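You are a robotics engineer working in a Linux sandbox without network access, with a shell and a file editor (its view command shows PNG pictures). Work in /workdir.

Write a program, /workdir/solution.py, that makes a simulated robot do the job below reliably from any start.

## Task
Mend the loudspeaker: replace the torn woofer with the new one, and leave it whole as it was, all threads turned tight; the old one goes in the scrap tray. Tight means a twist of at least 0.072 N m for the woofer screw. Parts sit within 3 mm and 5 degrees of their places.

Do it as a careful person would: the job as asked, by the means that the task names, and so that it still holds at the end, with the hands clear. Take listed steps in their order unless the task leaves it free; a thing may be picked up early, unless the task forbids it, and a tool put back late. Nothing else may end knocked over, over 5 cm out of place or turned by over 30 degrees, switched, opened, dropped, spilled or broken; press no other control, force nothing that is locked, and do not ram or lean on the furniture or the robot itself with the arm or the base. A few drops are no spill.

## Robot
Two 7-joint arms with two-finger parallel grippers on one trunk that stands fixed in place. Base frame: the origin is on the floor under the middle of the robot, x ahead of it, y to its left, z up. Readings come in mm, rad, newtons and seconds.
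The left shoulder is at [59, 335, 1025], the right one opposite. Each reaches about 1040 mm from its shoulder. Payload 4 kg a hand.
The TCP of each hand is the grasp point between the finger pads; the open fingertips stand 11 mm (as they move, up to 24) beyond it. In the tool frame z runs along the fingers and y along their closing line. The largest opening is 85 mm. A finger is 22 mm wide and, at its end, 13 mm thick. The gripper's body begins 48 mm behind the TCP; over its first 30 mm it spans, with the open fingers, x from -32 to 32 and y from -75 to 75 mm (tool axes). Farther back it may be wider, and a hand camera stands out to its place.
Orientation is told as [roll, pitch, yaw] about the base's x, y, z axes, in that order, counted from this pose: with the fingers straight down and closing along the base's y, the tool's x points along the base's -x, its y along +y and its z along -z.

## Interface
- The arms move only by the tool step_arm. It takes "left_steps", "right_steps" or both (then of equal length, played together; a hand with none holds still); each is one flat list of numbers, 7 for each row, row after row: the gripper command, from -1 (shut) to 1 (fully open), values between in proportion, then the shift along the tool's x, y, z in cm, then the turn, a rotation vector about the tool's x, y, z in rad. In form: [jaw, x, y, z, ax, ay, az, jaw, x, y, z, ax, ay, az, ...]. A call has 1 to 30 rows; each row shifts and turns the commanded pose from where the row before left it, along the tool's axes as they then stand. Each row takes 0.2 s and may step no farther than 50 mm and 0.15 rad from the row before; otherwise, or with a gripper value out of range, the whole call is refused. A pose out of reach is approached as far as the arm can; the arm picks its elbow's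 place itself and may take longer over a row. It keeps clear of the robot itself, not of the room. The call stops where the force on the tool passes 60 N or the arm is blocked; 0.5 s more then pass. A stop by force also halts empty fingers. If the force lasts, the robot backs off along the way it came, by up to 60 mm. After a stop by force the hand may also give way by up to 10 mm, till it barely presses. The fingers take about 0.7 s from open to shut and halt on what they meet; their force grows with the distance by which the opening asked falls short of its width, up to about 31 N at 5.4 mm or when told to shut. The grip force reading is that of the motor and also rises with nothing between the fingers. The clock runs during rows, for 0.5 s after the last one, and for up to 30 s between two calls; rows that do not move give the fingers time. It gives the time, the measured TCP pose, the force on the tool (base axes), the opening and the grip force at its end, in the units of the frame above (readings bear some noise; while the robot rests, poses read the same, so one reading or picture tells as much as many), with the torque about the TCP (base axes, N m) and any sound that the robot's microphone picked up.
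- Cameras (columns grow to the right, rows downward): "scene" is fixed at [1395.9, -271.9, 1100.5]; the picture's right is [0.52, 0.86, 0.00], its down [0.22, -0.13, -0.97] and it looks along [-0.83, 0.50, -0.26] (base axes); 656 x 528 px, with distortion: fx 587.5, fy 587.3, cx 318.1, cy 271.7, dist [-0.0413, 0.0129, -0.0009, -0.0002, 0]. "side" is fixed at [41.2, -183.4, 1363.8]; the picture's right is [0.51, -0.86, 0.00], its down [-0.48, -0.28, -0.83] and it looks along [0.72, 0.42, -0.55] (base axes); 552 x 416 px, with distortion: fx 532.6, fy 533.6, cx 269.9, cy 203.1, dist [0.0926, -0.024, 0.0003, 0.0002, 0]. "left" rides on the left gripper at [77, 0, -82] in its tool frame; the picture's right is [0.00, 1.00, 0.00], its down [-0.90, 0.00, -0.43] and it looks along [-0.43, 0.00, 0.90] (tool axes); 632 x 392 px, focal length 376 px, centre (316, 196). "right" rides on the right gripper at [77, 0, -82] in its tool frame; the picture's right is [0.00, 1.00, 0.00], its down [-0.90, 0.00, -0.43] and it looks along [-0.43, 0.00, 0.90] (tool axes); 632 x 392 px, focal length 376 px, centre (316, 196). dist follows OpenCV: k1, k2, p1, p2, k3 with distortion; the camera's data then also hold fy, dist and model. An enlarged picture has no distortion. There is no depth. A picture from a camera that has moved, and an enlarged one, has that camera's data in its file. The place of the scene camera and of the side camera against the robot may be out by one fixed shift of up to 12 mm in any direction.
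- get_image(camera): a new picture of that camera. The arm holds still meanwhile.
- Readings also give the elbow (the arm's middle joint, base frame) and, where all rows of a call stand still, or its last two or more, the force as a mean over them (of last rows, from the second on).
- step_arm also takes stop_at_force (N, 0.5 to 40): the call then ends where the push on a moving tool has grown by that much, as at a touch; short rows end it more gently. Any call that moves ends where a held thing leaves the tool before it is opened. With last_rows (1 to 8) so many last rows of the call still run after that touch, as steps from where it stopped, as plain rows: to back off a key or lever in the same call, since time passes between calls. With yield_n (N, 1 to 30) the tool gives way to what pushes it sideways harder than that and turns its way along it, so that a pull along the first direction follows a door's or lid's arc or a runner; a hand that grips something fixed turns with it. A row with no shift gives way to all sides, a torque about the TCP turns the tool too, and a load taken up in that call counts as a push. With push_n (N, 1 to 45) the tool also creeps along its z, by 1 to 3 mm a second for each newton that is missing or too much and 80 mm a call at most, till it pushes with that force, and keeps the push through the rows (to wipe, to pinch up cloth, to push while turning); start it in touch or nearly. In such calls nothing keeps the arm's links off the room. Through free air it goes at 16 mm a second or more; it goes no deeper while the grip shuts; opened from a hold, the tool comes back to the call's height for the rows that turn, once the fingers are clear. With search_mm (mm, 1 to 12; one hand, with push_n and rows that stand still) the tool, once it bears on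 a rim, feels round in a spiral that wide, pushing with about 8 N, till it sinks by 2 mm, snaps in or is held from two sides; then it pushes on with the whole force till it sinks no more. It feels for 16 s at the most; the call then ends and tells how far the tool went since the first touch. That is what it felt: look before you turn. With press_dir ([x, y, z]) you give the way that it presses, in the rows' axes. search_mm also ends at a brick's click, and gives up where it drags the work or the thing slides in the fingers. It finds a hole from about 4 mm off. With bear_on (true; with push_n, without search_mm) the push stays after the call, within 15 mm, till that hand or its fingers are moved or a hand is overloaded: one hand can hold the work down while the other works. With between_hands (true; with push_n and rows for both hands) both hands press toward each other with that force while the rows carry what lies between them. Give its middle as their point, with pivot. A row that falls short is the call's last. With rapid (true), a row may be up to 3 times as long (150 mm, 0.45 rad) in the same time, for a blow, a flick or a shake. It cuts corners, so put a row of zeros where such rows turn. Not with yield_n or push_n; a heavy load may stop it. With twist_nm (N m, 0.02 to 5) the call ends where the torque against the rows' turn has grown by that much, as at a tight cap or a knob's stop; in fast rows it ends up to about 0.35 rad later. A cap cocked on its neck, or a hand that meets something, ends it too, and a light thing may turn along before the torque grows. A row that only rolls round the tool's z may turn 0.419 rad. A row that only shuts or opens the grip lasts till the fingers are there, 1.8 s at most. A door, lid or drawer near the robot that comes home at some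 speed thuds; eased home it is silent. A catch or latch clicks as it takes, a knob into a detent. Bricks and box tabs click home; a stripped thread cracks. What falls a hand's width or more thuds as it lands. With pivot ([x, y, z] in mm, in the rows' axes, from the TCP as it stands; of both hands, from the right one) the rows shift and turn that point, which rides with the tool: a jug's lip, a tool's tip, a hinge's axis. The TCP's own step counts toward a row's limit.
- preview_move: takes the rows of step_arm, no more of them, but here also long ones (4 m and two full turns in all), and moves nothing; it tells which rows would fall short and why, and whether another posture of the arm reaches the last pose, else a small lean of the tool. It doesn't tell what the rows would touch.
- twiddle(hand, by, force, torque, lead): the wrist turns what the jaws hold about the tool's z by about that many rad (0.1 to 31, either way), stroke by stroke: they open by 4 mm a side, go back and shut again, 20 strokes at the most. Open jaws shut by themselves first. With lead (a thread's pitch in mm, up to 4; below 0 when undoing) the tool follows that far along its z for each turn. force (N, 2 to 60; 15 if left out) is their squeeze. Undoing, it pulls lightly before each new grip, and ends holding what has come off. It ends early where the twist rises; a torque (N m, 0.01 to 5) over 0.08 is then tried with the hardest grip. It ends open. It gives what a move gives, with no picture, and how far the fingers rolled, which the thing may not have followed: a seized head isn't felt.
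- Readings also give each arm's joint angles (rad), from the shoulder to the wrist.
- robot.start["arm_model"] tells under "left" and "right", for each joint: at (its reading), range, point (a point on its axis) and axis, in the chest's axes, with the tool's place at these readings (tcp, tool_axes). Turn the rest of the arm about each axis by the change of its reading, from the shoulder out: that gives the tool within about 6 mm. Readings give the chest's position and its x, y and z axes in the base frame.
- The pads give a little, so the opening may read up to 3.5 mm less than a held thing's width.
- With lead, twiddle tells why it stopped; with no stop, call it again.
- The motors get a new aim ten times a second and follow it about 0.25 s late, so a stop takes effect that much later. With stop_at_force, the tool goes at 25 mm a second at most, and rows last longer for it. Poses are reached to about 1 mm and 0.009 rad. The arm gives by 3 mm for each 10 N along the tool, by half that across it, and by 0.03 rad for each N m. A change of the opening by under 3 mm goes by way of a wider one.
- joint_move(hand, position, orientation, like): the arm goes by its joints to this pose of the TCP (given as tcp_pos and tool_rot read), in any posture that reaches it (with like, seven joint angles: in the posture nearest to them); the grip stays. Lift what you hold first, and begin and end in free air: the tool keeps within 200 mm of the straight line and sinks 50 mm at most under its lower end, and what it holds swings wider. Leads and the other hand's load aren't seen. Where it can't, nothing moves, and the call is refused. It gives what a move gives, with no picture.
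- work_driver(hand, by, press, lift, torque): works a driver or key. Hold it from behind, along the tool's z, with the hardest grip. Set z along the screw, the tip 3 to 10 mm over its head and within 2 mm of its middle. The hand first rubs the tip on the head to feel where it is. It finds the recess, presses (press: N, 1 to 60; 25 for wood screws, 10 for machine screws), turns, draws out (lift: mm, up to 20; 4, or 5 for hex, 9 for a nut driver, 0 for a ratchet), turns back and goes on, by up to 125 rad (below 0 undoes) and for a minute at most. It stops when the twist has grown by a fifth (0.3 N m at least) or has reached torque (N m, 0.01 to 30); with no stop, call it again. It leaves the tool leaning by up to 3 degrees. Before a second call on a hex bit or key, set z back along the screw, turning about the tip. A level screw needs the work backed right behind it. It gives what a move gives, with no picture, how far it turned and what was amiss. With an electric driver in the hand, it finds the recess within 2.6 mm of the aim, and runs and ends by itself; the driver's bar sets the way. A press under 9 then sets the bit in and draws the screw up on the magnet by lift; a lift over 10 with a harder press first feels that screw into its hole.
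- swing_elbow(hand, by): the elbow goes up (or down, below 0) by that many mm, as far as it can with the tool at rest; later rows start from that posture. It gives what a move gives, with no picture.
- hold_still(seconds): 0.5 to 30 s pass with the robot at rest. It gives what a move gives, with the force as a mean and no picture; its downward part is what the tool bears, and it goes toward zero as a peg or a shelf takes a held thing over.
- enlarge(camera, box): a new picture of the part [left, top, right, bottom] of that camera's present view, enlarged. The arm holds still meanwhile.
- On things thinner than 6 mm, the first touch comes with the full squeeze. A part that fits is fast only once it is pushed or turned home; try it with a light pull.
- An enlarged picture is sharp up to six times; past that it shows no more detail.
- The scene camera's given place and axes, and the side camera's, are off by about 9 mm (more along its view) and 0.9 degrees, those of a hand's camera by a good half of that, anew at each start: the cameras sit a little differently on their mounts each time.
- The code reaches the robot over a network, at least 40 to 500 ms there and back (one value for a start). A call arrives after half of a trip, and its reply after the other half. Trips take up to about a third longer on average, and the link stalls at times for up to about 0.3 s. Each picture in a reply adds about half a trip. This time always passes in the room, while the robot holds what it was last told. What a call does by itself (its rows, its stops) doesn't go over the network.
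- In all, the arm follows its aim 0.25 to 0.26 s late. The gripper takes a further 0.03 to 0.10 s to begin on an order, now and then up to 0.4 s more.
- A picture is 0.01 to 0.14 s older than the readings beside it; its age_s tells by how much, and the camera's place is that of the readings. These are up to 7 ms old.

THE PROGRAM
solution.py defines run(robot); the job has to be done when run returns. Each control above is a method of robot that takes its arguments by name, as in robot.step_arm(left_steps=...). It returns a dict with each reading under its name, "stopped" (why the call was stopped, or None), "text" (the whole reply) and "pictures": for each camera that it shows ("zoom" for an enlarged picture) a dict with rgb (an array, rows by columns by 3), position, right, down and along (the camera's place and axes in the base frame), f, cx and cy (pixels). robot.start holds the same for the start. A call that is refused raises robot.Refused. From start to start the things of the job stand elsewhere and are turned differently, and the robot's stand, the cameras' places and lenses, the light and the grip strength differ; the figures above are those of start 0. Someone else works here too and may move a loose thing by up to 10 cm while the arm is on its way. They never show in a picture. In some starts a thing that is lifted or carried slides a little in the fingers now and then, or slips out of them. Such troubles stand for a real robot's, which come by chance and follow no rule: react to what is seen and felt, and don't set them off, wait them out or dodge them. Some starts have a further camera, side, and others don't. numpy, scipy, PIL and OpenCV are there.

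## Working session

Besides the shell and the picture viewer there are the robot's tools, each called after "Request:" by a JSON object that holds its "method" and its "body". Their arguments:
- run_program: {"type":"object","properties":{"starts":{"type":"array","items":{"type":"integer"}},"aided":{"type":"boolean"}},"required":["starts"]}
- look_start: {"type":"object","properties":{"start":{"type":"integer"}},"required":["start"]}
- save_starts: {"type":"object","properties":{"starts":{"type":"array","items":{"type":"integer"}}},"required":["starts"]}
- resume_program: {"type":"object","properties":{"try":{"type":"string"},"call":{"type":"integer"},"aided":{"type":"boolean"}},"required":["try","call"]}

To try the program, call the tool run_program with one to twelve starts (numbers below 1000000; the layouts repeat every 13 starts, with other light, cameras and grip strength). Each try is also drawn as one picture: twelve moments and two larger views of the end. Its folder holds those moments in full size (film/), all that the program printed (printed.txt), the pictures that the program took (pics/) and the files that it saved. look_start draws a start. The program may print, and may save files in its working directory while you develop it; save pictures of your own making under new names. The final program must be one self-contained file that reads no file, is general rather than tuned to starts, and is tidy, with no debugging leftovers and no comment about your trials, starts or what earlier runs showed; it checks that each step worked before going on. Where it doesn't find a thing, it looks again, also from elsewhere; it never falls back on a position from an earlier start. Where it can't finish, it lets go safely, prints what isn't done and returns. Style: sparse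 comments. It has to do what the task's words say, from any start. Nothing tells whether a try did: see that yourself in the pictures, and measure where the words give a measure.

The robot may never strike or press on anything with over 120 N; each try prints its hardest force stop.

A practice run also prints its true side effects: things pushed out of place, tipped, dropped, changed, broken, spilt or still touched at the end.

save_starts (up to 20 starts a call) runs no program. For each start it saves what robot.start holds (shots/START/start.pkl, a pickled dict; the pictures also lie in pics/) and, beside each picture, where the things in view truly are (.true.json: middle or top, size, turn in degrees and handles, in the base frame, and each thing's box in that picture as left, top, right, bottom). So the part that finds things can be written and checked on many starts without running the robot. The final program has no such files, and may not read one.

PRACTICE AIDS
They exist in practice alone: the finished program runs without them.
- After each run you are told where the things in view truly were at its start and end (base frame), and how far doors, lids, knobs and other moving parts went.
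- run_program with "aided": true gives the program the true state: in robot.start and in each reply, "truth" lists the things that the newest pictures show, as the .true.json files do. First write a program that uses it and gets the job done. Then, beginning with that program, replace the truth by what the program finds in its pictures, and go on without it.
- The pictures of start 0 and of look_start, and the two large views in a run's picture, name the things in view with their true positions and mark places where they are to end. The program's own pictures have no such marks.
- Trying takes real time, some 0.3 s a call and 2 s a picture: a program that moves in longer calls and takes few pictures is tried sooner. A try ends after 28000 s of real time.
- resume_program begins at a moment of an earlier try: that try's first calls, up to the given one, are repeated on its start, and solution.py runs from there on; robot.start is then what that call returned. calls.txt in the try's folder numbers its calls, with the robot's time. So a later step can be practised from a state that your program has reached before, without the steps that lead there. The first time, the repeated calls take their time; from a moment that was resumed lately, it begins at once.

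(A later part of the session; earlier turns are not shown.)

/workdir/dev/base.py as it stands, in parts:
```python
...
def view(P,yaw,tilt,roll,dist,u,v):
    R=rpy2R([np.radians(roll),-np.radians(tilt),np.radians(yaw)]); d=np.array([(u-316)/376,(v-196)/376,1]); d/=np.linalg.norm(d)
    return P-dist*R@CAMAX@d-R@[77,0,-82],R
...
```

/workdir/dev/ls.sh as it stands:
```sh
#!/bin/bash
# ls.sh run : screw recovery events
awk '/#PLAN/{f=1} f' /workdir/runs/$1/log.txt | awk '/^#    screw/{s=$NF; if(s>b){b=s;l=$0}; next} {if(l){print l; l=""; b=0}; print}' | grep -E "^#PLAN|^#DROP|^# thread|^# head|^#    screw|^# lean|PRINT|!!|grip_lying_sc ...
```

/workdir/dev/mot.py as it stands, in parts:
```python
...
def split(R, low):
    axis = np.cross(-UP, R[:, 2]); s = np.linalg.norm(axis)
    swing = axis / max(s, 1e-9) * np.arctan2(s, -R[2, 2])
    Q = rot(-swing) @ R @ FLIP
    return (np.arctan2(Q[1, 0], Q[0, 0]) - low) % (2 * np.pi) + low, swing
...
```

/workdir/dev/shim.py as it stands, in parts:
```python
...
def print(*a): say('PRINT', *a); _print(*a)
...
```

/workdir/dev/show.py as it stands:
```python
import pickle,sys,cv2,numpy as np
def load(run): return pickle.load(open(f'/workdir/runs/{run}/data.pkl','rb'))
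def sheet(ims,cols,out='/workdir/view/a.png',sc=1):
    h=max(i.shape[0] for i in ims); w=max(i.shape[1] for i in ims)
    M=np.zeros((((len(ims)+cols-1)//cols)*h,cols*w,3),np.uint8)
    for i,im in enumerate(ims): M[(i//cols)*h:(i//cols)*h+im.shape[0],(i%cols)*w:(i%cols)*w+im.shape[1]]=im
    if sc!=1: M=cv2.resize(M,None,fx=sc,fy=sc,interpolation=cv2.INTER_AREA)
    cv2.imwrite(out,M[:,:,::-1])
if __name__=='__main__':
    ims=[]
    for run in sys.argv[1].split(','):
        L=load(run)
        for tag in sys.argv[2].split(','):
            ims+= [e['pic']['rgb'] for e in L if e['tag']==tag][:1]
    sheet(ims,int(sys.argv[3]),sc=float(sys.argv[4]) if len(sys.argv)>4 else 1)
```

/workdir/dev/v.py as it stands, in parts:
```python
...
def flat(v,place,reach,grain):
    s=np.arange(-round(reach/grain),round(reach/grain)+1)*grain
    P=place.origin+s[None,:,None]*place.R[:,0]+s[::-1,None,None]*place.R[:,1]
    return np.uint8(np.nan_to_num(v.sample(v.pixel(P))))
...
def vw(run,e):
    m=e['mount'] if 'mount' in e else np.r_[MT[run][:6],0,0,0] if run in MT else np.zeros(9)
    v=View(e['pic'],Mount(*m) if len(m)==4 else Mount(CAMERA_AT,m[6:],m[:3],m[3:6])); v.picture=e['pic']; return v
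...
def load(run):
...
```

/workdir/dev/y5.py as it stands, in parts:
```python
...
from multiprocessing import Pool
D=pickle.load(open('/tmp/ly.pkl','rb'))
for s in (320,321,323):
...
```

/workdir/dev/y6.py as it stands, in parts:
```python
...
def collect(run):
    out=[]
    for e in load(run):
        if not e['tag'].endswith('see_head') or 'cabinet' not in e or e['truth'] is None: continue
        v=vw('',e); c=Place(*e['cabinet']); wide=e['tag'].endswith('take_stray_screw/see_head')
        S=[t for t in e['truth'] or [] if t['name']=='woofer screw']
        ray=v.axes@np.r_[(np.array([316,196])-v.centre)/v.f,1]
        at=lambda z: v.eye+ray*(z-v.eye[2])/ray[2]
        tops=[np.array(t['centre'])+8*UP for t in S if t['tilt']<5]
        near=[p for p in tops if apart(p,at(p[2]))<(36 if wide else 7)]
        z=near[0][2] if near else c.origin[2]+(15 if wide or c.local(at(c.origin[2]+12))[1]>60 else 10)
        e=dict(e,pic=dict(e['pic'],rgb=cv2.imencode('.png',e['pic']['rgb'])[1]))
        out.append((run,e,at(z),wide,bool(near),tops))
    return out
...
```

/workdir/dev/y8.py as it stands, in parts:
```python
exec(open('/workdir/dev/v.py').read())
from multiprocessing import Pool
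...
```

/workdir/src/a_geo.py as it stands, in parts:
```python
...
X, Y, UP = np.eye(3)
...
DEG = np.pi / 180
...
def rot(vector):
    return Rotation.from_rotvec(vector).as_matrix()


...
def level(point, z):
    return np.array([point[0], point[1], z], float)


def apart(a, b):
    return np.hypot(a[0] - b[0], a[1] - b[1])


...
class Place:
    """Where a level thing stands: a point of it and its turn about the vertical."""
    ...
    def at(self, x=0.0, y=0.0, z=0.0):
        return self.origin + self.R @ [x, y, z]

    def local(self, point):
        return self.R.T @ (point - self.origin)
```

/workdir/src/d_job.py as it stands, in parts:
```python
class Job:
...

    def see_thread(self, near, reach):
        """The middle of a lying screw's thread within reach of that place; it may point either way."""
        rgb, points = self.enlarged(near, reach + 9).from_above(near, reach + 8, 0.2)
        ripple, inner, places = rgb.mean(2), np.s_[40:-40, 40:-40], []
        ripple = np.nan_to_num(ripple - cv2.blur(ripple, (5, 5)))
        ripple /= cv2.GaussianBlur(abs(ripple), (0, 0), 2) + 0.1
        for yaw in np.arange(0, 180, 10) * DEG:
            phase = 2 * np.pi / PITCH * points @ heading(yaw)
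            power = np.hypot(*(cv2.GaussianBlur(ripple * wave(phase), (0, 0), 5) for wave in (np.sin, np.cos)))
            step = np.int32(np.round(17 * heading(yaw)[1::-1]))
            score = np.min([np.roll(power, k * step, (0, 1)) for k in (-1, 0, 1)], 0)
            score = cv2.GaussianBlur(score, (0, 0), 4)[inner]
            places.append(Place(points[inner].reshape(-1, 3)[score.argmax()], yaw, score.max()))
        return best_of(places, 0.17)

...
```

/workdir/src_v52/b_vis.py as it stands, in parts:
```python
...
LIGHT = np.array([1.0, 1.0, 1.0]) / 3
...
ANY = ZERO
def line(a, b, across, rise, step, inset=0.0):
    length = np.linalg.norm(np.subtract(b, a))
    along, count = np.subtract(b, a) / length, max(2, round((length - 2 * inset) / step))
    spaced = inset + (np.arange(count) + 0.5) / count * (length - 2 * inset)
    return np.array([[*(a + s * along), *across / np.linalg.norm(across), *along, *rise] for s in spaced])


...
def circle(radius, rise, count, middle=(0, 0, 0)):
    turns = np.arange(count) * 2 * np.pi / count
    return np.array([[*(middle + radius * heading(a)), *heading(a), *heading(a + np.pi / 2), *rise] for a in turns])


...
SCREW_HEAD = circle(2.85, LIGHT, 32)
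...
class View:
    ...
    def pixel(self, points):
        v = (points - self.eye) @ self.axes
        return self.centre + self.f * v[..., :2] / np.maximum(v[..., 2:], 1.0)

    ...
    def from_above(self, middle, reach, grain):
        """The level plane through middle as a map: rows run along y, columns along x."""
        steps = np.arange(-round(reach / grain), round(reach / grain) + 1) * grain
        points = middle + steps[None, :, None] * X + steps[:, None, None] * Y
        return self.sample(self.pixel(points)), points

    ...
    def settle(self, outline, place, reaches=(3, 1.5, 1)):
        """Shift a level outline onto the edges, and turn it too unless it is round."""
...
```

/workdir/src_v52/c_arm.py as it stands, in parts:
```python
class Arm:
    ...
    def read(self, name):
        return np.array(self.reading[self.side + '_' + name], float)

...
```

```bash
cd /workdir; for s in 326 327; do echo == $s; dev/ls.sh 055_start$s 125 | grep -vE "^# head None|thread.*None" | tail -n +1 | head -60; done
```

```text
== 326
#PLAN park (-39,39) {screw: [79.25076425504193]}
# head [-0.16 -0.34] true (([-0.21,-0.33,-0.09]),0,148.0)
#DROP screw row 6
# thread [-50. 135.] (([-53.27,109.88]),120,np.float64(0.21)) true (([-55.11,111.56,2.91]),78)
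 117 210 TL/GL l 16 {saf: 1.5} [578.7 160.9 896.7] w 18.1 j 1.36 0.68 !! [TOUCH]
 118 212 TL/GL l 4 [578.7 160.9 896.7] w 9.3 j 1.36 0.68 
 121 218 TL l 13 {saf: 1.5} [579. -6. 896.5] w 9.3 j 1.02 -1.24 !! [TOUCH]
 128 230 TL/GL l 16 {saf: 1.5} [564.8 -21.8 891.1] w 18.0 j 1.10 -1.91 !! [TOUCH]
 129 231 TL/GL l 4 [564.8 -21.8 891.2] w 9.1 j 1.10 -1.91 
# lean [0. 0. -0.] true (([-0.49,0.02,-0.79]),4)
 135 248 stand_screw l 17 {saf: 1.5} [567.7 176.8 900.5] w 8.7 j 1.52 1.45 !! [TOUCH]
# head [-1.23 0.08] true (([-1.46,0.57,-0.09]),0,128.0)
#PLAN park (39,39) {screw: [36.27707585300273]}
# head [-0.53 0.33] true (([0.11,0.96,-0.09]),0,135.0)
#DROP screw row 1
# head [-10.77 -10.53] true (([-10.88,-11.36,-5.09]),0,134.0)
# head [-0.1 -0.97] true (([0.09,-1.09,-0.09]),0,134.0)
 171 296 pick_screw l 5 {saf: 6} [672.7 91. 904.8] w 9.1 j 1.23 2.23 !! [TOUCH]
# lean [-0. -0. 0.] true (([0.87,0.22,-0.09]),1)
 178 312 stand_screw l 17 {saf: 1.5} [685.8 190.2 903.8] w 9.1 j 1.29 2.23 !! [TOUCH]
# head [1.04 -0.71] true (([1.53,-0.71,-0.09]),0,112.0)
#PLAN park (39,-39) {screw: []}
# head [-0.04 -0.24] true (([-0.17,-0.32,-0.09]),0,-71.0)
# lean [-0. -0. 0.] true (([-0.6 ,0.34,-0.49]),2)
 195 337 stand_screw l 17 {saf: 1.5} [687.6 141. 903.9] w 8.5 j 1.22 2.23 !! [TOUCH]
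# head [0.44 -0.69] true (([0.99,0.32,-0.09]),0,-59.0)
#PLAN park (-39,-39) {screw: [16.420075671840983]}
# head [-0.55 0.03] true (([-0.04,-0.18,-0.09]),0,20.0)
#DROP screw row 1
# thread [-50. -50.] (([-37.7 ,-46.53]),90,np.float64(0.31)) true (([-36.66,-48.98,3.91]),83)
 222 375 TL/GL l 16 {saf: 1.5} [598.7 5. 895.1] w 18.3 j 0.95 0.93 !! [TOUCH]
 223 377 TL/GL l 4 [598.7 5.1 895.3] w 9.3 j 0.95 0.93 
 226 384 TL l 13 {saf: 1.5} [578.6 -6.9 895.2] w 9.3 j 1.03 -1.26 !! [TOUCH]
 231 394 TL/GL l 16 {saf: 1.5} [565. -21.2 891.4] w 17.9 j 1.09 -1.93 !! [TOUCH]
 232 396 TL/GL l 4 [565.1 -21.3 891.4] w 4.0 j 1.09 -1.93 
 233 398 TL/GL l 4 [565.1 -21.3 891.4] w 17.9 j 1.09 -1.93 
 234 399 TL/GL l 4 [565.3 -21.2 911.7] w 17.9 j 1.09 -1.90 
# head [6.2 -9.05] true (([6.39,-8.3 ,0.91]),0,-59.0)
# head [-6.16 1.1] true (([-6.57,1.4 ,0.91]),0,128.0)
# head [6.3 0.86] true (([6.47,0.72,0.91]),0,112.0)
PRINT stopped a fallen screw is nowhere to be seen
== 327
#PLAN park (-39,39) {screw: [53.25648164775458]}
# head [0.54 0.05] true (([0.56,-0.4 ,-0.11]),0,61.0)
#DROP screw row 3
# thread [-50. 95.] (([-46.26,80.16]),100,np.float64(0.17)) true (([-46.37,77.13,2.89]),78)
 111 221 TL/GL l 16 {saf: 1.5} [579.3 99.6 897.1] w 17.7 j 1.26 0.93 !! [TOUCH]
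 112 222 TL/GL l 4 [579.4 99.6 897.3] w 8.8 j 1.26 0.93 
 115 230 TL l 13 {saf: 1.5} [574.8 -40. 897.4] w 8.8 j 0.94 -1.30 !! [TOUCH]
 122 244 TL/GL l 16 {saf: 1.5} [562.1 -55.4 891.2] w 17.4 j 0.87 -1.85 !! [TOUCH]
 123 246 TL/GL l 4 [563.3 -54.6 891.4] w 0.0 j 0.87 -1.85 
 124 248 TL/GL l 4 [563.3 -54.6 891.5] w 17.8 j 0.87 -1.85 
 125 249 TL/GL l 4 [562.8 -54.9 911.8] w 17.8 j 0.87 -1.83 
# thread [-50. -50.] (([-58.19,-42.71]),140,np.float64(0.34)) true (([-56.4 ,-44.4 ,2.89]),78)
 135 267 TL/GL l 16 {saf: 1.5} [574.9 -24.4 903.8] w 18.1 j 0.97 0.11 !! [TOUCH]
 136 269 TL/GL l 4 [575.1 -24.5 903.1] w 0.0 j 0.97 0.11 
 137 270 TL/GL l 4 [575. -24.8 903.8] w 18.0 j 0.97 0.11 
 138 272 TL/GL l 4 [574.8 -23.9 923.4] w 18.0 j 0.94 0.11 
# thread [-50. -50.] (([-59.68,-44.22]),140,np.float64(0.29)) true (([-57.35,-45.3 ,2.89]),78)
 148 287 TL/GL l 16 {saf: 1.5} [571.9 -26.5 903.7] w 17.5 j 0.97 0.10 !! [TOUCH]
 149 289 TL/GL l 4 [572. -25.1 902.8] w 0.0 j 0.96 0.10 
 150 291 TL/GL l 4 [571.2 -26.4 903.5] w 18.3 j 0.97 0.10 
 151 292 TL/GL l 4 [572.5 -24.6 922.4] w 18.3 j 0.93 0.10 
# thread [-50. -50.] (([-61.31,-44.72]),130,np.float64(0.34)) true (([-59.43,-46.4 ,2.89]),78)
 161 308 TL/GL l 16 {saf: 1.5} [571.3 -27.3 903.6] w 18.0 j 0.98 0.24 !! [TOUCH]
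 162 309 TL/GL l 4 [571.3 -27.2 902.6] w 0.3 j 0.98 0.24 
 163 311 TL/GL l 4 [571.2 -27.3 903.4] w 17.8 j 0.98 0.24 
 164 313 TL/GL l 4 [571.3 -26.4 923.3] w 18.1 j 0.95 0.24 
# thread [-50. -50.] (([-60.18,-42.59]),130,np.float64(0.33)) true (([-58.46,-44.3 ,2.89]),78)
 174 328 TL/GL l 16 {saf: 1.5} [572.4 -24.5 903.6] w 18.1 j 0.96 0.24 !! [TOUCH]
 175 330 TL/GL l 4 [572.2 -25.2 903.3] w 0.0 j 0.95 0.25 
 176 332 TL/GL l 4 [571.5 -26.5 903.6] w 17.4 j 0.95 0.25 
 177 334 TL/GL l 4 [572.5 -24.4 921.8] w 17.9 j 0.92 0.25 
# thread [-50. -50.] (([-59.53,-41.82]),140,np.float64(0.31)) true (([-57.48,-43.4 ,2.89]),78)
 187 349 TL/GL l 16 {saf: 1.5} [572.8 -23.2 903.8] w 17.9 j 0.98 0.07 !! [TOUCH]
 188 351 TL/GL l 4 [572.8 -22.4 903.2] w 0.0 j 0.95 0.08 
 189 353 TL/GL l 4 [572.5 -23.1 903.9] w 17.4 j 0.96 0.08 
 190 355 TL/GL l 4 [572.7 -22.9 922.6] w 18.2 j 0.92 0.08 
PRINT stopped a fallen screw could not be stood up again
```

```bash
cd /workdir; for s in 329 330; do echo == $s; dev/ls.sh 055_start$s 125 | awk '/#PLAN/{b=""} {b=b"\n"$0} END{print b}' | head -24; done; python - <<'E'
exec(open('/workdir/dev/v.py').read())
ims=[]
for s in (326,329,330):
    L=load('055_start%d'%s); T=[e for e in L if 'take_stray_screw/see_' in e['tag']][-30:]
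    for e in T[:4]:
        im=cv2.resize(np.array(e['pic']['rgb']),(390,242)); cv2.putText(im,f'{s} {e["n"]}',(4,14),0,0.5,(255,255,0),1); ims.append(im)
sheet(ims,4)
E
```

```text
== 329

#PLAN park (-39,-39) {screw: [18.270147047615037]}
# head [-0.01 0.1] true (([-0.37,0.13,0.01]),0,-106.0)
#DROP screw row 1
# thread [-50. 0.] None true (([-40.9 ,-38.21,2.01]),25)
# head None true (([2.64,-39.19,-4.99]),25,-118.0)
# thread [0. 0.] None true (([-40.9 ,-38.21,2.01]),25)
# head None true (([-46.67,-30.9 ,-4.99]),25,-118.0)
# thread [-50. -50.] None true (([-40.9 ,-38.21,2.01]),25)
# head None true (([10.93,10.12,-4.99]),25,-118.0)
# thread [0. -50.] None true (([-40.9 ,-38.21,2.01]),25)
# head None true (([-38.37,18.41,-4.99]),25,-118.0)
# thread [-50. 50.] None true (([-54.95,135.87,8.01]),0)
# head None true (([9.35,85.5 ,1.01]),0,-88.0)
# thread [-0. 50.] None true (([55.92,85.56,8.01]),0)
# head None true (([61.04,25.79,1.01]),0,-159.0)
# thread [50. -0.] None true (([55.92,85.56,8.01]),0)
# head None true (([20.03,83.39,1.01]),0,-159.0)
# thread [50. -50.] None true (([-40.9 ,-38.21,2.01]),25)
# head None true (([-87.68,26.7 ,-4.99]),25,-118.0)
# thread [-50. 95.] None true (([-54.95,135.87,8.01]),0)
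# head None true (([1.89,41.12,1.01]),0,-88.0)
# thread [50. 50.] None true (([55.92,85.56,8.01]),0)
# head None true (([11.74,34.08,1.01]),0,-159.0)
== 330

#PLAN insert (39,39) {screw: [51.210599992929]}
# head [-0.14 0.26] true (([-0.92,0.4 ,0.49]),0,106.0)
#DROP screw row 2
# thread [50. 50.] None true (([45.85,94.48,3.49]),78)
# head None true (([-2.66,44.6 ,-3.51]),78,163.0)
# thread [50. 0.] None true (([39.32,-38.81,2.49]),0)
# head None true (([-11.98,-38.43,-4.51]),0,95.0)
# thread [-0. 50.] None true (([45.85,94.48,3.49]),78)
# head None true (([47.31,42.92,-3.51]),78,163.0)
# thread [50. 95.] (([46.55,96.49]),80,np.float64(0.21)) true (([45.85,94.48,3.49]),78)
 364 619 TL/GL l 16 {saf: 1.5} [615.3 30.4 897.2] w 18.2 j 0.93 1.12 !! [TOUCH]
 365 621 TL/GL l 4 [615.3 30.4 897.3] w 8.9 j 0.93 1.12 
 368 628 TL l 13 {saf: 1.5} [506.2 -121.6 897.3] w 8.9 j 0.93 -1.45 !! [TOUCH]
 375 641 TL/GL l 16 {saf: 1.5} [491.8 -134.4 891.1] w 18.1 j 0.73 -1.92 !! [TOUCH]
 376 642 TL/GL l 4 [491.8 -134.4 891.2] w 3.8 j 0.73 -1.92 
 377 644 TL/GL l 4 [491.8 -134.4 891.1] w 18.0 j 0.73 -1.92 
 378 646 TL/GL l 4 [491.7 -135.4 911.4] w 18.0 j 0.71 -1.90 
# thread [-50. -50.] None true (([-57.07,-55.86,3.49]),78)
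# head None true (([-7.26,-5.62,-3.51]),78,-57.0)
# thread [0. -50.] None true (([-38.64,-38.24,2.49]),0)
# head None true (([-38.23,13.03,-4.51]),0,5.0)
# thread [-50. 0.] None true (([-38.64,-38.24,2.49]),0)
# head None true (([10.09,-38.59,-4.51]),0,5.0)
```

View /workdir/view/a.png

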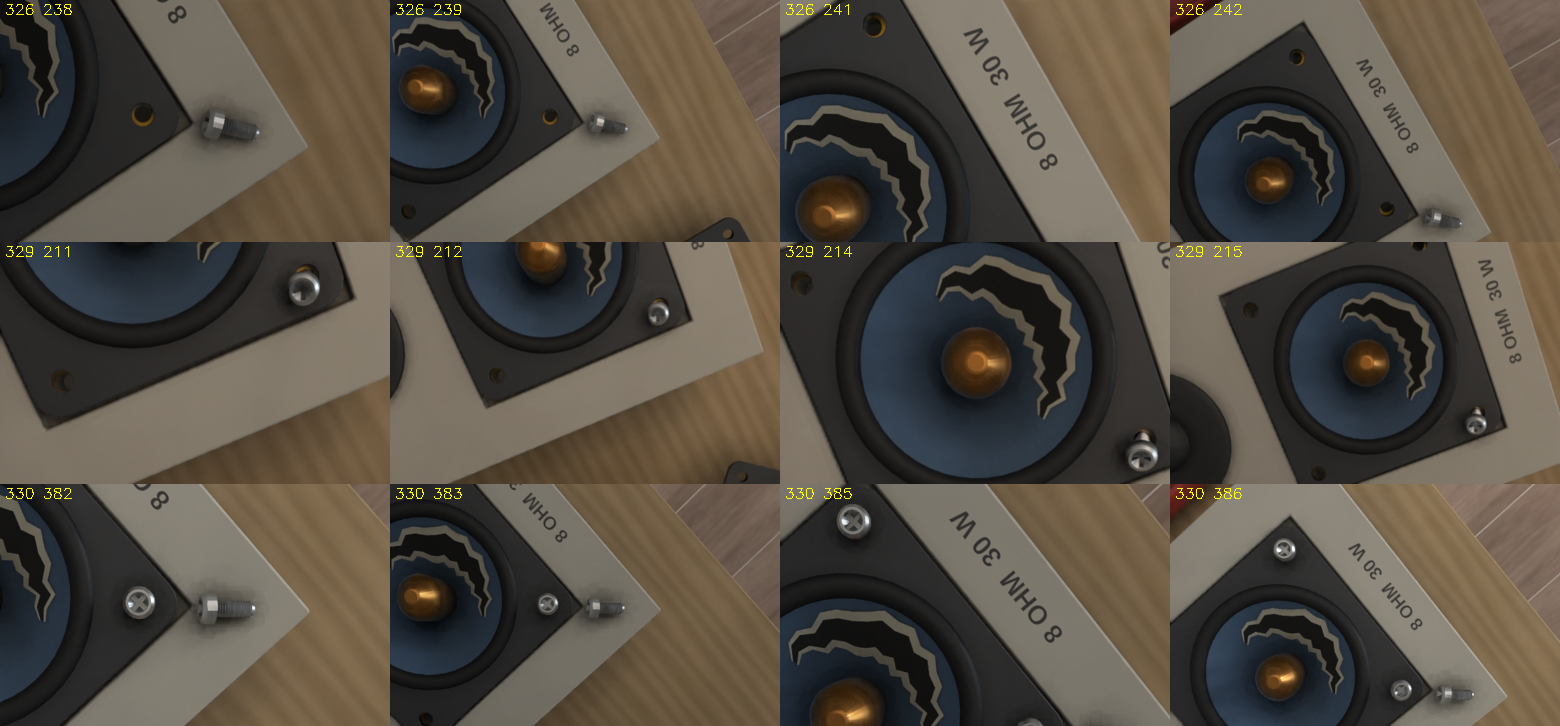

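```bash
cd /workdir; cat > dev/y9.py <<'E'
exec(open('/workdir/dev/v.py').read())
D=[]
def pack(e): return dict(e,pic=dict(e['pic'],rgb=cv2.imencode('.png',e['pic']['rgb'])[1]))
for t,e in pickle.load(open('/tmp/ly.pkl','rb')): D.append(('053',pack(e),np.array(t['centre'])))
for r in sorted(glob.glob('/workdir/runs/05[45]_*/data.pkl')):
    run=r.split('/')[-2]
    for e in load(run):
        if e['tag'].endswith('see_thread'):
            v=vw('',e); ray=v.axes@np.r_[(np.array([316,196])-v.centre)/v.f,1]; z=e['cabinet'][0][2]+4
            D.append((run,pack(e),v.eye+ray*(z-v.eye[2])/ray[2]))
pickle.dump(D,open('/tmp/L.pkl','wb')); print(len(D))
ims=[]
for run,e,p in D:
    e=dict(e,pic=dict(e['pic'],rgb=cv2.imdecode(e['pic']['rgb'],1))); v=vw('',e)
    for t in e['truth']:
        if t['name']=='woofer screw' and 60<t['tilt']<100 and apart(t['centre'],p)<33:
            im=flat(v,Place(level(t['centre'],e['cabinet'][0][2]+4),0),13,0.17); cv2.putText(im,f"{t['yaw']:.0f} {t['tilt']}",(2,12),0,0.4,(255,255,0),1); ims.append(im)
print(len(ims)); sheet(ims,10)
E
python dev/y9.py
```

```text
172
68
```

View /workdir/view/a.png

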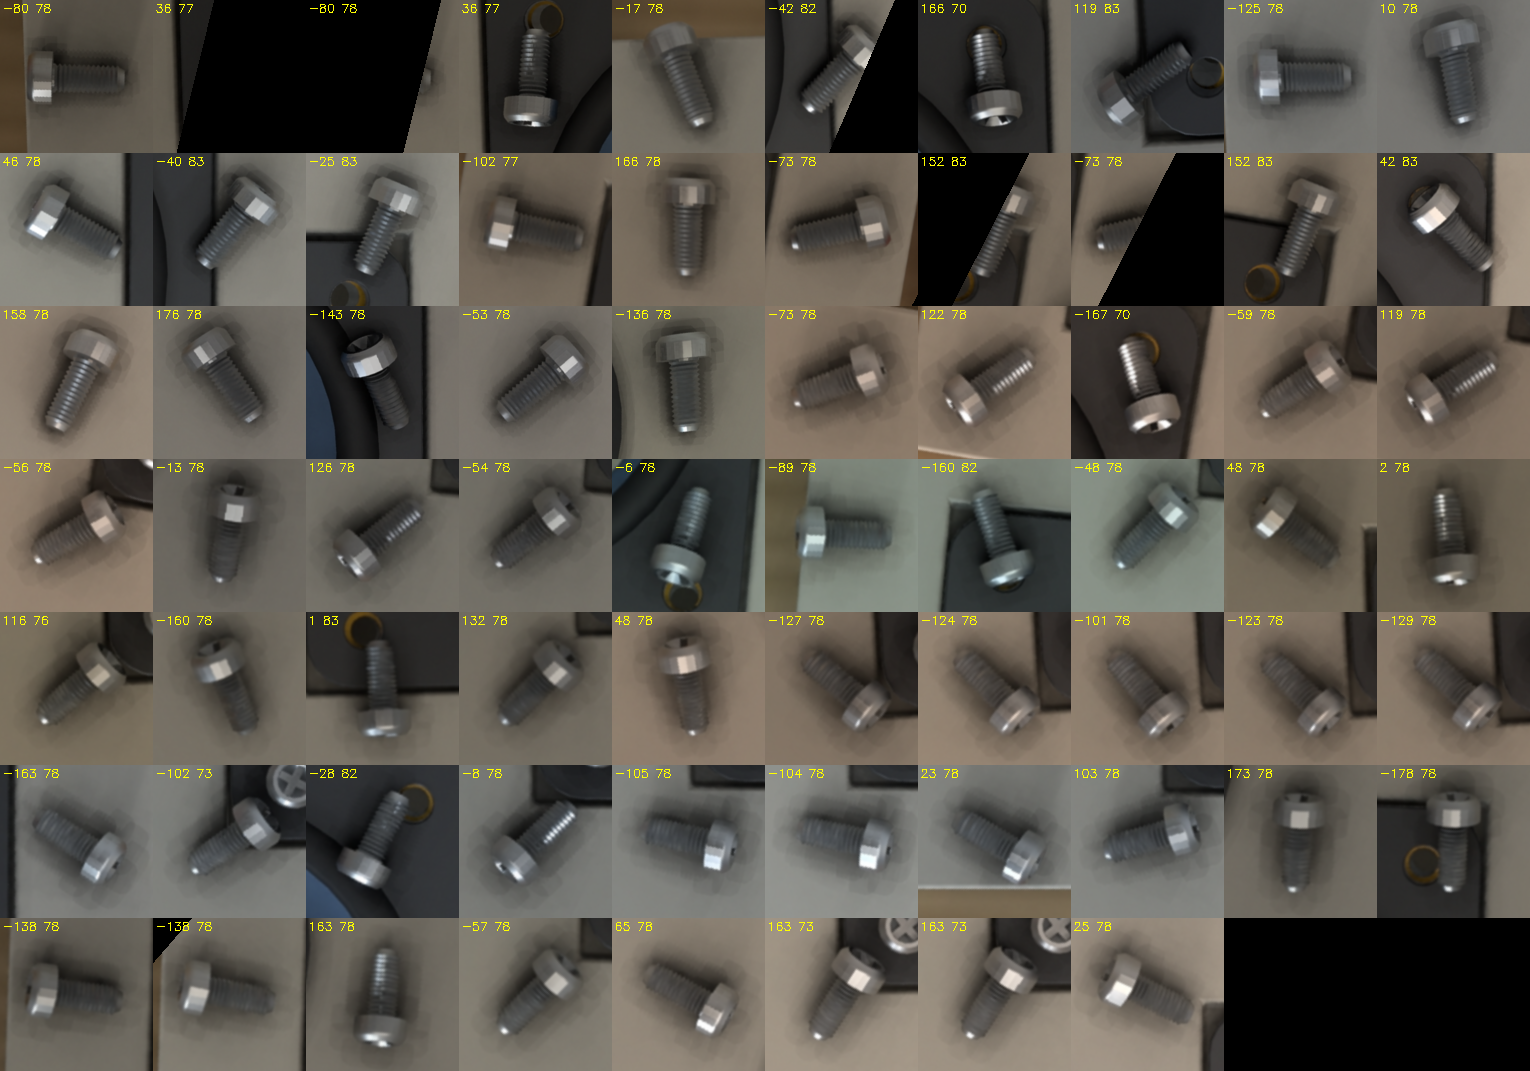

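```bash
cd /workdir; cat > dev/y10.py <<'E'
exec(open('/workdir/dev/v.py').read())
from multiprocessing import Pool
D=pickle.load(open('/tmp/L.pkl','rb'))
def search(self, outline, middle, reach, yaws, grain, K=0.04):
        size = int(np.abs(outline[:, :3]).max() * 1.5 / grain) + 2
        rgb, points = self.from_above(middle, reach + size * grain, grain)
        rgb = cv2.GaussianBlur(rgb, (0, 0), 1.0)
        rises, kind = np.unique(outline[:, 9:], axis=0, return_inverse=True)
        def coded(v,rise):
            if rise.any(): return v
            c=v[...,0]+1j*v[...,1]; c=c*c/(abs(c)+1e-9); return np.stack([c.real,c.imag],-1)
        fields = []
        for rise in rises:
            slope = np.dstack(np.gradient(rgb @ (rise if rise.any() else LIGHT))[::-1])
            slope /= np.linalg.norm(slope, axis=2, keepdims=True) + K * (rgb.mean(2, keepdims=True) + 15)
            fields.append(np.float32(np.nan_to_num(coded(slope,rise))))
        best = []
        for yaw in yaws:
            R = rot(yaw * UP)
            rays = middle + outline[:, :3] @ R.T - self.eye
            flat = self.eye - middle + rays * (middle - self.eye)[2] / rays[:, 2:]
            cells = np.clip(np.int32(np.round(flat[:, :2] / grain)) + size, 0, 2 * size)
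            score = 0
            for k, field in enumerate(fields):
                stencil, mine = np.zeros((2 * size + 1, 2 * size + 1, 2), np.float32), kind.ravel() == k
                np.add.at(stencil, (cells[mine, 1], cells[mine, 0]), coded((outline[mine, 3:6] @ R.T)[:, :2],rises[k]))
                score = score + cv2.matchTemplate(field, stencil, cv2.TM_CCORR)
            _, top, _, (column, row) = cv2.minMaxLoc(score)
            best.append((top, yaw, points[row + size, column + size]))
        top, yaw, origin = max(best, key=lambda b: b[0])
        return self.settle(outline, Place(origin, yaw), (2 * grain, grain, min(grain, 1.0))), top/len(outline)
def lying(a=1,b=1,c=1,tilt=-78,under=LIGHT):
    E=[line(2.43*s+2*UP,2.43*s+10*UP,s,ANY,0.5) for s in (Y,-Y)]
    E+=[line(4.4*s+11.5*UP,4.4*s+14.5*UP,s,ANY,0.3/a) for s in (Y,-Y)]
    if b:
        u=circle(4.4,under,int(48*b),11*UP); u=u[u[:,0]>2]; u[:,3:6]=UP; E.append(u)
    if c:
        u=line(1.2*Y,-1.2*Y,UP,ANY,0.5); E.append(u)
    E=np.vstack(E); E[:,2]-=8
    E[:, :9] = (E[:, :9].reshape(-1, 3) @ rot(tilt * DEG * Y).T).reshape(-1, 9)
    return E
def one(a):
    (run,e,p),O,grain,K=a
    e=dict(e,pic=dict(e['pic'],rgb=cv2.imdecode(e['pic']['rgb'],1))); v=vw('',e); z=e['cabinet'][0][2]+3.5
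    reach=9 if run=='053' else 26
    r,top=search(v,O,level(p,z),reach,np.arange(0,360,10)*DEG,grain,K)
    S=[t for t in e['truth'] if t['name']=='woofer screw' and 60<t['tilt']<100]
    vis=[t for t in S if abs(np.array(t['centre'])-p)[:2].max()<reach-1 and (abs(v.pixel(np.array(t['centre']))-[316,196])<[250,130]).all()]
    d=min([apart(t['centre'],r.origin) for t in S]+[99])
    err=min([r.local(np.array(t['centre']))[:2] for t in S]+[np.array([99,99])],key=np.linalg.norm)
    return run,e['n'],bool(vis),d,float(top),r.support,err,r
def test(name,O,grain=0.25,K=0.04):
    with Pool(2) as p: R=p.map(one,[(d,O,grain,K) for d in D])
    pos=[r for r in R if r[3]<2.2 and r[2]]; miss=[r for r in R if r[2] and r[3]>=2.2]; neg=[r for r in R if not r[2] and r[3]>12]
    f=lambda L,k:np.sort([r[k] for r in L]).round(2)
    E=np.array([r[6] for r in pos])
    print(name,len(pos),'miss',len(miss),[(r[0][-3:],r[1],round(r[3],1)) for r in miss][:8],'\n  top pos',f(pos,4)[[0,1,2,5,len(pos)//2]],'neg',f(neg,4)[::-1][[0,1,2,5,20]],'\n  sup pos',f(pos,5)[[0,1,2,5,len(pos)//2]],'neg',f(neg,5)[::-1][[0,1,2,5,20]],'err',E.mean(0),E.std(0),flush=True)
    return R
if __name__=='__main__':
    t=time.time(); test('base',lying()); print(time.time()-t)
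    test('K.015',lying(),K=0.015); test('no under',lying(b=0)); test('g.35',lying(),0.35)
E
python dev/y10.py
```

```text
base 55 miss 7 [('053', 147, np.float64(2.8)), ('326', 219, np.float64(6.4)), ('327', 142, np.float64(15.2)), ('327', 155, np.float64(16.7)), ('327', 168, np.float64(16.1)), ('327', 181, np.float64(15.3)), ('328', 237, np.float64(47.9))] 
  top pos [0.35 0.35 0.36 0.4  0.48] neg [0.51 0.5  0.47 0.47 0.41] 
  sup pos [0.31 0.38 0.49 0.53 0.72] neg [0.58 0.57 0.57 0.55 0.49] err [ 0.89 -0.15] [0.51 0.62]
79.11798405647278
K.015 57 miss 5 [('053', 198, np.float64(9.5)), ('053', 147, np.float64(2.8)), ('053', 141, np.float64(6.2)), ('326', 219, np.float64(6.4)), ('327', 155, np.float64(16.7))] 
  top pos [0.47 0.47 0.47 0.5  0.6 ] neg [0.6  0.59 0.57 0.55 0.5 ] 
  sup pos [0.31 0.38 0.49 0.57 0.72] neg [0.58 0.57 0.55 0.53 0.49] err [ 0.86 -0.14] [0.49 0.56]
no under 25 miss 37 [('053', 188, np.float64(2.2)), ('053', 198, np.float64(21.9)), ('053', 149, np.float64(2.8)), ('053', 141, np.float64(6.2)), ('053', 153, np.float64(9.9)), ('320', 133, np.float64(4.0)), ('320', 165, np.float64(22.6)), ('320', 245, np.float64(14.7))] 
  top pos [0.31 0.37 0.41 0.44 0.48] neg [0.65 0.63 0.6  0.58 0.53] 
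  sup pos [0.   0.26 0.4  0.46 0.63] neg [0.72 0.72 0.72 0.68 0.6 ] err [ 0.15 -0.09] [0.99 0.56]
g.35 57 miss 5 [('053', 147, np.float64(2.7)), ('053', 139, np.float64(2.2)), ('326', 219, np.float64(6.3)), ('327', 155, np.float64(16.7)), ('328', 237, np.float64(48.6))] 
  top pos [0.38 0.38 0.38 0.4  0.49] neg [0.53 0.52 0.52 0.49 0.43] 
  sup pos [0.36 0.36 0.39 0.46 0.7 ] neg [0.61 0.58 0.57 0.55 0.5 ] err [ 0.8  -0.13] [0.53 0.69]/workdir/dev/y10.py:11: RuntimeWarning: invalid value encountered in divide
  c=v[...,0]+1j*v[...,1]; c=c*c/(abs(c)+1e-9); return np.stack([c.real,c.imag],-1)
/workdir/dev/y10.py:11: RuntimeWarning: invalid value encountered in divide
  c=v[...,0]+1j*v[...,1]; c=c*c/(abs(c)+1e-9); return np.stack([c.real,c.imag],-1)
/workdir/dev/y10.py:11: RuntimeWarning: invalid value encountered in divide
  c=v[...,0]+1j*v[...,1]; c=c*c/(abs(c)+1e-9); return np.stack([c.real,c.imag],-1)
/workdir/dev/y10.py:11: RuntimeWarning: invalid value encountered in divide
  c=v[...,0]+1j*v[...,1]; c=c*c/(abs(c)+1e-9); return np.stack([c.real,c.imag],-1)
/workdir/dev/y10.py:11: RuntimeWarning: invalid value encountered in divide
  c=v[...,0]+1j*v[...,1]; c=c*c/(abs(c)+1e-9); return np.stack([c.real,c.imag],-1)
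/workdir/dev/y10.py:11: RuntimeWarning: invalid value encountered in divide
  c=v[...,0]+1j*v[...,1]; c=c*c/(abs(c)+1e-9); return np.stack([c.real,c.imag],-1)
/workdir/dev/y10.py:11: RuntimeWarning: invalid value encountered in divide
  c=v[...,0]+1j*v[...,1]; c=c*c/(abs(c)+1e-9); return np.stack([c.real,c.imag],-1)
/workdir/dev/y10.py:11: RuntimeWarning: invalid value encountered in divide
  c=v[...,0]+1j*v[...,1]; c=c*c/(abs(c)+1e-9); return np.stack([c.real,c.imag],-1)
```

```bash
cd /workdir; cat > dev/y11.py <<'E'
exec(open('/workdir/dev/v.py').read())
def score(view,head,reach):
    rgb, points = view.from_above(head, reach + 4, 0.15)
    blue = cv2.GaussianBlur(np.nan_to_num(rgb[..., 2]), (0, 0), 1.5)
    radius = 0.15 * np.hypot(*np.mgrid[-24:25, -24:25])
    rim = cv2.erode(blue, np.uint8(abs(radius - 3.25) < 0.15))
    recess, shine = (cv2.filter2D(blue, -1, part / part.sum()) for part in (radius < 2.3, abs(radius - 3.25) < 0.4))
    steel = shine > 0.42 * np.percentile(view.rgb[..., 2], 90)
    score = (rim - recess) / (rim + recess + 20) * steel * (np.linalg.norm(points - head, axis=2) < reach)
    found = view.settle(SCREW_HEAD, Place(points.reshape(-1, 3)[score.argmax()], 0), (0.3, 0.2))
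    return found.origin, score.max(), found.support
P=[];N=[];T=[]
for r in sorted(glob.glob('/workdir/runs/05[45]_*/data.pkl')):
    run=r.split('/')[-2]
    for e in load(run):
        if e['tag'].endswith(('take_stray_screw/see_head','see_thread')):
            v=vw('',e); ray=v.axes@np.r_[(np.array([316,196])-v.centre)/v.f,1]; z=e['cabinet'][0][2]+15; p=v.eye+ray*(z-v.eye[2])/ray[2]
            o,s,u=score(v,p,30); S=[t for t in e['truth'] if t['name']=='woofer screw']; k=e['tag'].endswith('thread')
            up=[t for t in S if t['tilt']<5 and apart(t['centre'],p)<27]; lean=[t for t in S if 5<=t['tilt']<50 and apart(t['centre'],p)<27]
            d=min([apart(t['centre'],o) for t in S]+[99])
            (P if up else T if lean else N).append((round(float(s+.3*u),2),round(float(s),2),round(float(d),1),k))
print('pos',len(P),sorted(P)[:12]); print('lean',T); print('neg',len(N),sorted(N)[::-1][:14])
E
python dev/y11.py
```

```text
pos 68 [(0.05, 0.0, 43.0, False), (0.06, 0.0, 43.9, False), (0.07, 0.01, 36.4, False), (0.2, 0.1, 27.3, True), (0.2, 0.12, 27.2, True), (0.2, 0.13, 28.0, False), (0.2, 0.14, 27.9, True), (0.21, 0.14, 27.7, False), (0.21, 0.15, 27.4, True), (0.21, 0.15, 27.6, True), (0.22, 0.12, 27.0, True), (0.22, 0.13, 26.7, True)]
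lean [(0.3, 0.09, 2.9, True), (0.25, 0.13, 30.1, False)]
neg 170 [(0.25, 0.13, 32.9, True), (0.24, 0.13, 58.0, False), (0.24, 0.13, 38.1, False), (0.24, 0.13, 17.3, True), (0.24, 0.12, 31.0, False), (0.22, 0.15, 29.2, True), (0.21, 0.14, 55.7, True), (0.21, 0.14, 37.1, True), (0.21, 0.14, 31.3, True), (0.21, 0.14, 29.6, True), (0.21, 0.14, 29.4, False), (0.21, 0.14, 29.3, True), (0.21, 0.14, 29.2, False), (0.21, 0.13, 55.6, False)]
```

```bash
cd /workdir; python - <<'E'
exec(open('/workdir/dev/v.py').read())
ims=[]
for r in sorted(glob.glob('/workdir/runs/05[45]_*/data.pkl')):
    run=r.split('/')[-2]; k=0
    for e in load(run):
        if e['tag'].endswith(('see_thread')):
            v=vw('',e)
            for t in e['truth']:
                if t['name']=='woofer screw' and (t['tilt']<50 or t['tilt']>120) and (abs(v.pixel(np.array(t['centre'])+8*UP)-[316,196])<[270,150]).all() and k<6:
                    k+=1; im=flat(v,Place(np.array(t['centre'])+8*UP,0),9,0.15); cv2.putText(im,f"{t['centre'][2]:.0f} {t['tilt']}",(2,12),0,0.4,(255,255,0),1); ims.append(im)
print(len(ims)); sheet(ims,12)
E
```

```text
51
```

View /workdir/view/a.png

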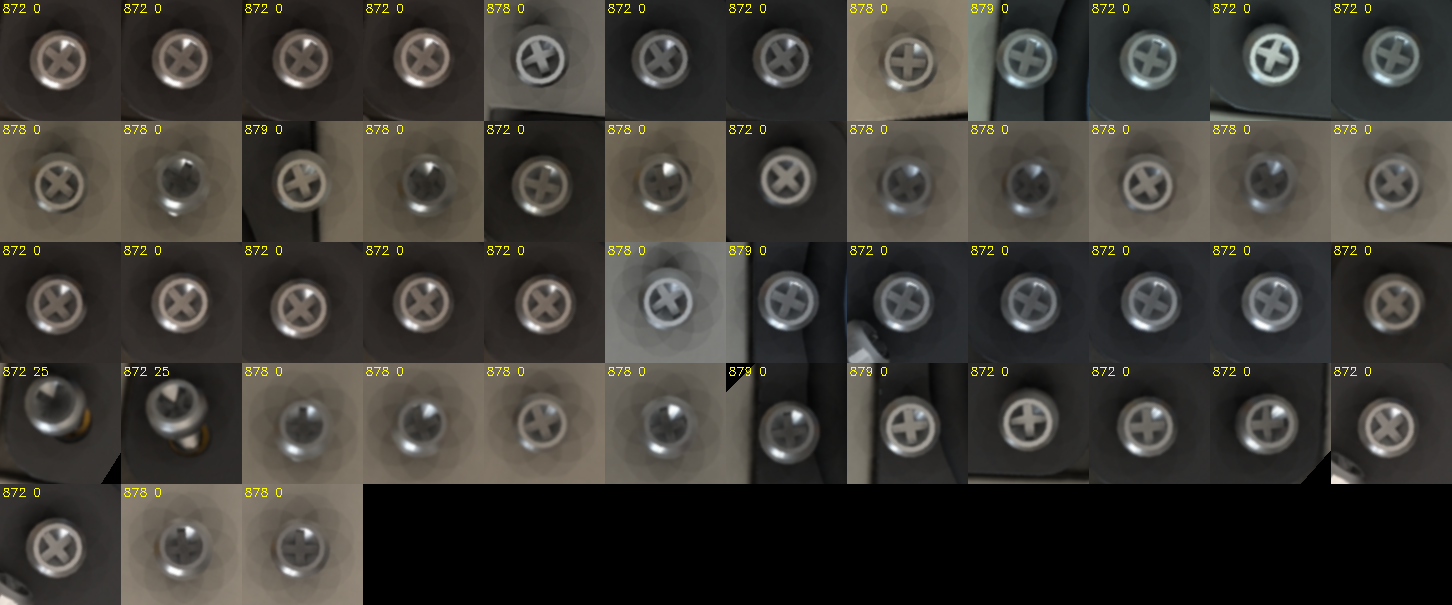

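```bash
cd /workdir; cat > dev/y12.py <<'E'
exec(open('/workdir/dev/v.py').read())
from multiprocessing import Pool
import os
def score(view,head,reach,mode):
    rgb, points = view.from_above(head, reach + 4, 0.15)
    blue = cv2.GaussianBlur(np.nan_to_num(rgb[..., 2]), (0, 0), 1.5)
    radius = 0.15 * np.hypot(*np.mgrid[-24:25, -24:25])
    rim = cv2.erode(blue, np.uint8(abs(radius - 3.25) < 0.15))
    recess, shine = (cv2.filter2D(blue, -1, part / part.sum()) for part in (radius < 2.3 if mode in(0,3) else abs(radius-2.2)<0.3, abs(radius - 3.25) < 0.4))
    steel = shine > 0.42 * np.percentile(view.rgb[..., 2], 90)
    score = (rim - recess) / (rim + recess + 20) * steel * (np.linalg.norm(points - head, axis=2) < reach)
    if mode<2:
        found = view.settle(SCREW_HEAD, Place(points.reshape(-1, 3)[score.argmax()], 0), (0.3, 0.2))
        return found.origin, score.max(), found.support
    peaks=np.flatnonzero((score==cv2.dilate(score,np.ones((31,31))))&(score>0)); peaks=peaks[np.argsort(-score.ravel()[peaks])][:6]
    R=[(view.settle(SCREW_HEAD, Place(points.reshape(-1, 3)[k], 0), (0.3, 0.2)),score.ravel()[k]) for k in peaks]
    if not R: return head+99,0,0
    f,s=max(R,key=lambda r:r[1]+.3*r[0].support); return f.origin,s,f.support
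if not os.path.exists('/tmp/W.pkl'):
    W=[]
    for r in sorted(glob.glob('/workdir/runs/05[45]_*/data.pkl')):
        for e in load(r.split('/')[-2]):
            if e['tag'].endswith('see_thread'):
                v=vw('',e); ray=v.axes@np.r_[(np.array([316,196])-v.centre)/v.f,1]; z=e['cabinet'][0][2]+15; p=v.eye+ray*(z-v.eye[2])/ray[2]
                tops=[np.array(t['centre'])+8*UP for t in e['truth'] if t['name']=='woofer screw' and t['tilt']<50]
                W.append((r.split('/')[-2],dict(e,pic=dict(e['pic'],rgb=cv2.imencode('.png',e['pic']['rgb'])[1])),p,True,any(apart(t,p)<28 for t in tops),tops))
    pickle.dump(W,open('/tmp/W.pkl','wb'))
def one(h):
    run,e,p,wide,near,tops=h
    v=vw('',dict(e,pic=dict(e['pic'],rgb=cv2.imdecode(e['pic']['rgb'],1))))
    return near,[(any(apart(o,p)<3.5 for p in tops),float(s+.3*u),float(u)) for o,s,u in (score(v,p,30 if wide else 12,m) for m in range(4))]
for name,H in ('wide',pickle.load(open('/tmp/W.pkl','rb'))),('close',[h for h in pickle.load(open('/tmp/H.pkl','rb')) if not h[3]]):
    with Pool(2) as p: O=p.map(one,H)
    for m in range(4):
        pos=np.sort([o[1][m][1] for o in O if o[1][m][0]]); neg=np.sort([o[1][m][1] for o in O if not o[1][m][0]])[::-1]
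        print(name,m,len(pos),'pos',pos[:8],len(neg),'neg',neg[:8],'missed',sum(o[0] and not o[1][m][0] for o in O))
E
python dev/y12.py
```

```text
wide 0 34 pos [0.3  0.3  0.31 0.33 0.34 0.34 0.35 0.35] 106 neg [0.27 0.25 0.24 0.23 0.23 0.22 0.22 0.22] missed 11
wide 1 33 pos [0.27 0.3  0.3  0.33 0.33 0.33 0.35 0.35] 107 neg [0.33 0.33 0.33 0.32 0.31 0.3  0.25 0.22] missed 12
wide 2 44 pos [0.22 0.27 0.3  0.3  0.32 0.33 0.33 0.33] 96 neg [0.33 0.33 0.33 0.32 0.31 0.3  0.22 0.22] missed 1
wide 3 45 pos [0.3  0.3  0.31 0.33 0.33 0.33 0.34 0.34] 95 neg [0.25 0.24 0.24 0.23 0.23 0.23 0.22 0.22] missed 0
close 0 335 pos [0.33 0.35 0.36 0.36 0.38 0.38 0.39 0.39] 45 neg [0.43 0.41 0.26 0.25 0.25 0.24 0.21 0.21] missed 0
close 1 335 pos [0.27 0.28 0.31 0.33 0.34 0.34 0.35 0.35] 45 neg [0.33 0.31 0.15 0.15 0.14 0.13 0.13 0.13] missed 0
close 2 335 pos [0.27 0.28 0.31 0.33 0.34 0.34 0.35 0.35] 45 neg [0.33 0.31 0.15 0.15 0.14 0.13 0.13 0.13] missed 0
close 3 335 pos [0.33 0.35 0.36 0.36 0.38 0.38 0.39 0.39] 45 neg [0.43 0.41 0.26 0.25 0.25 0.24 0.21 0.21] missed 0
```

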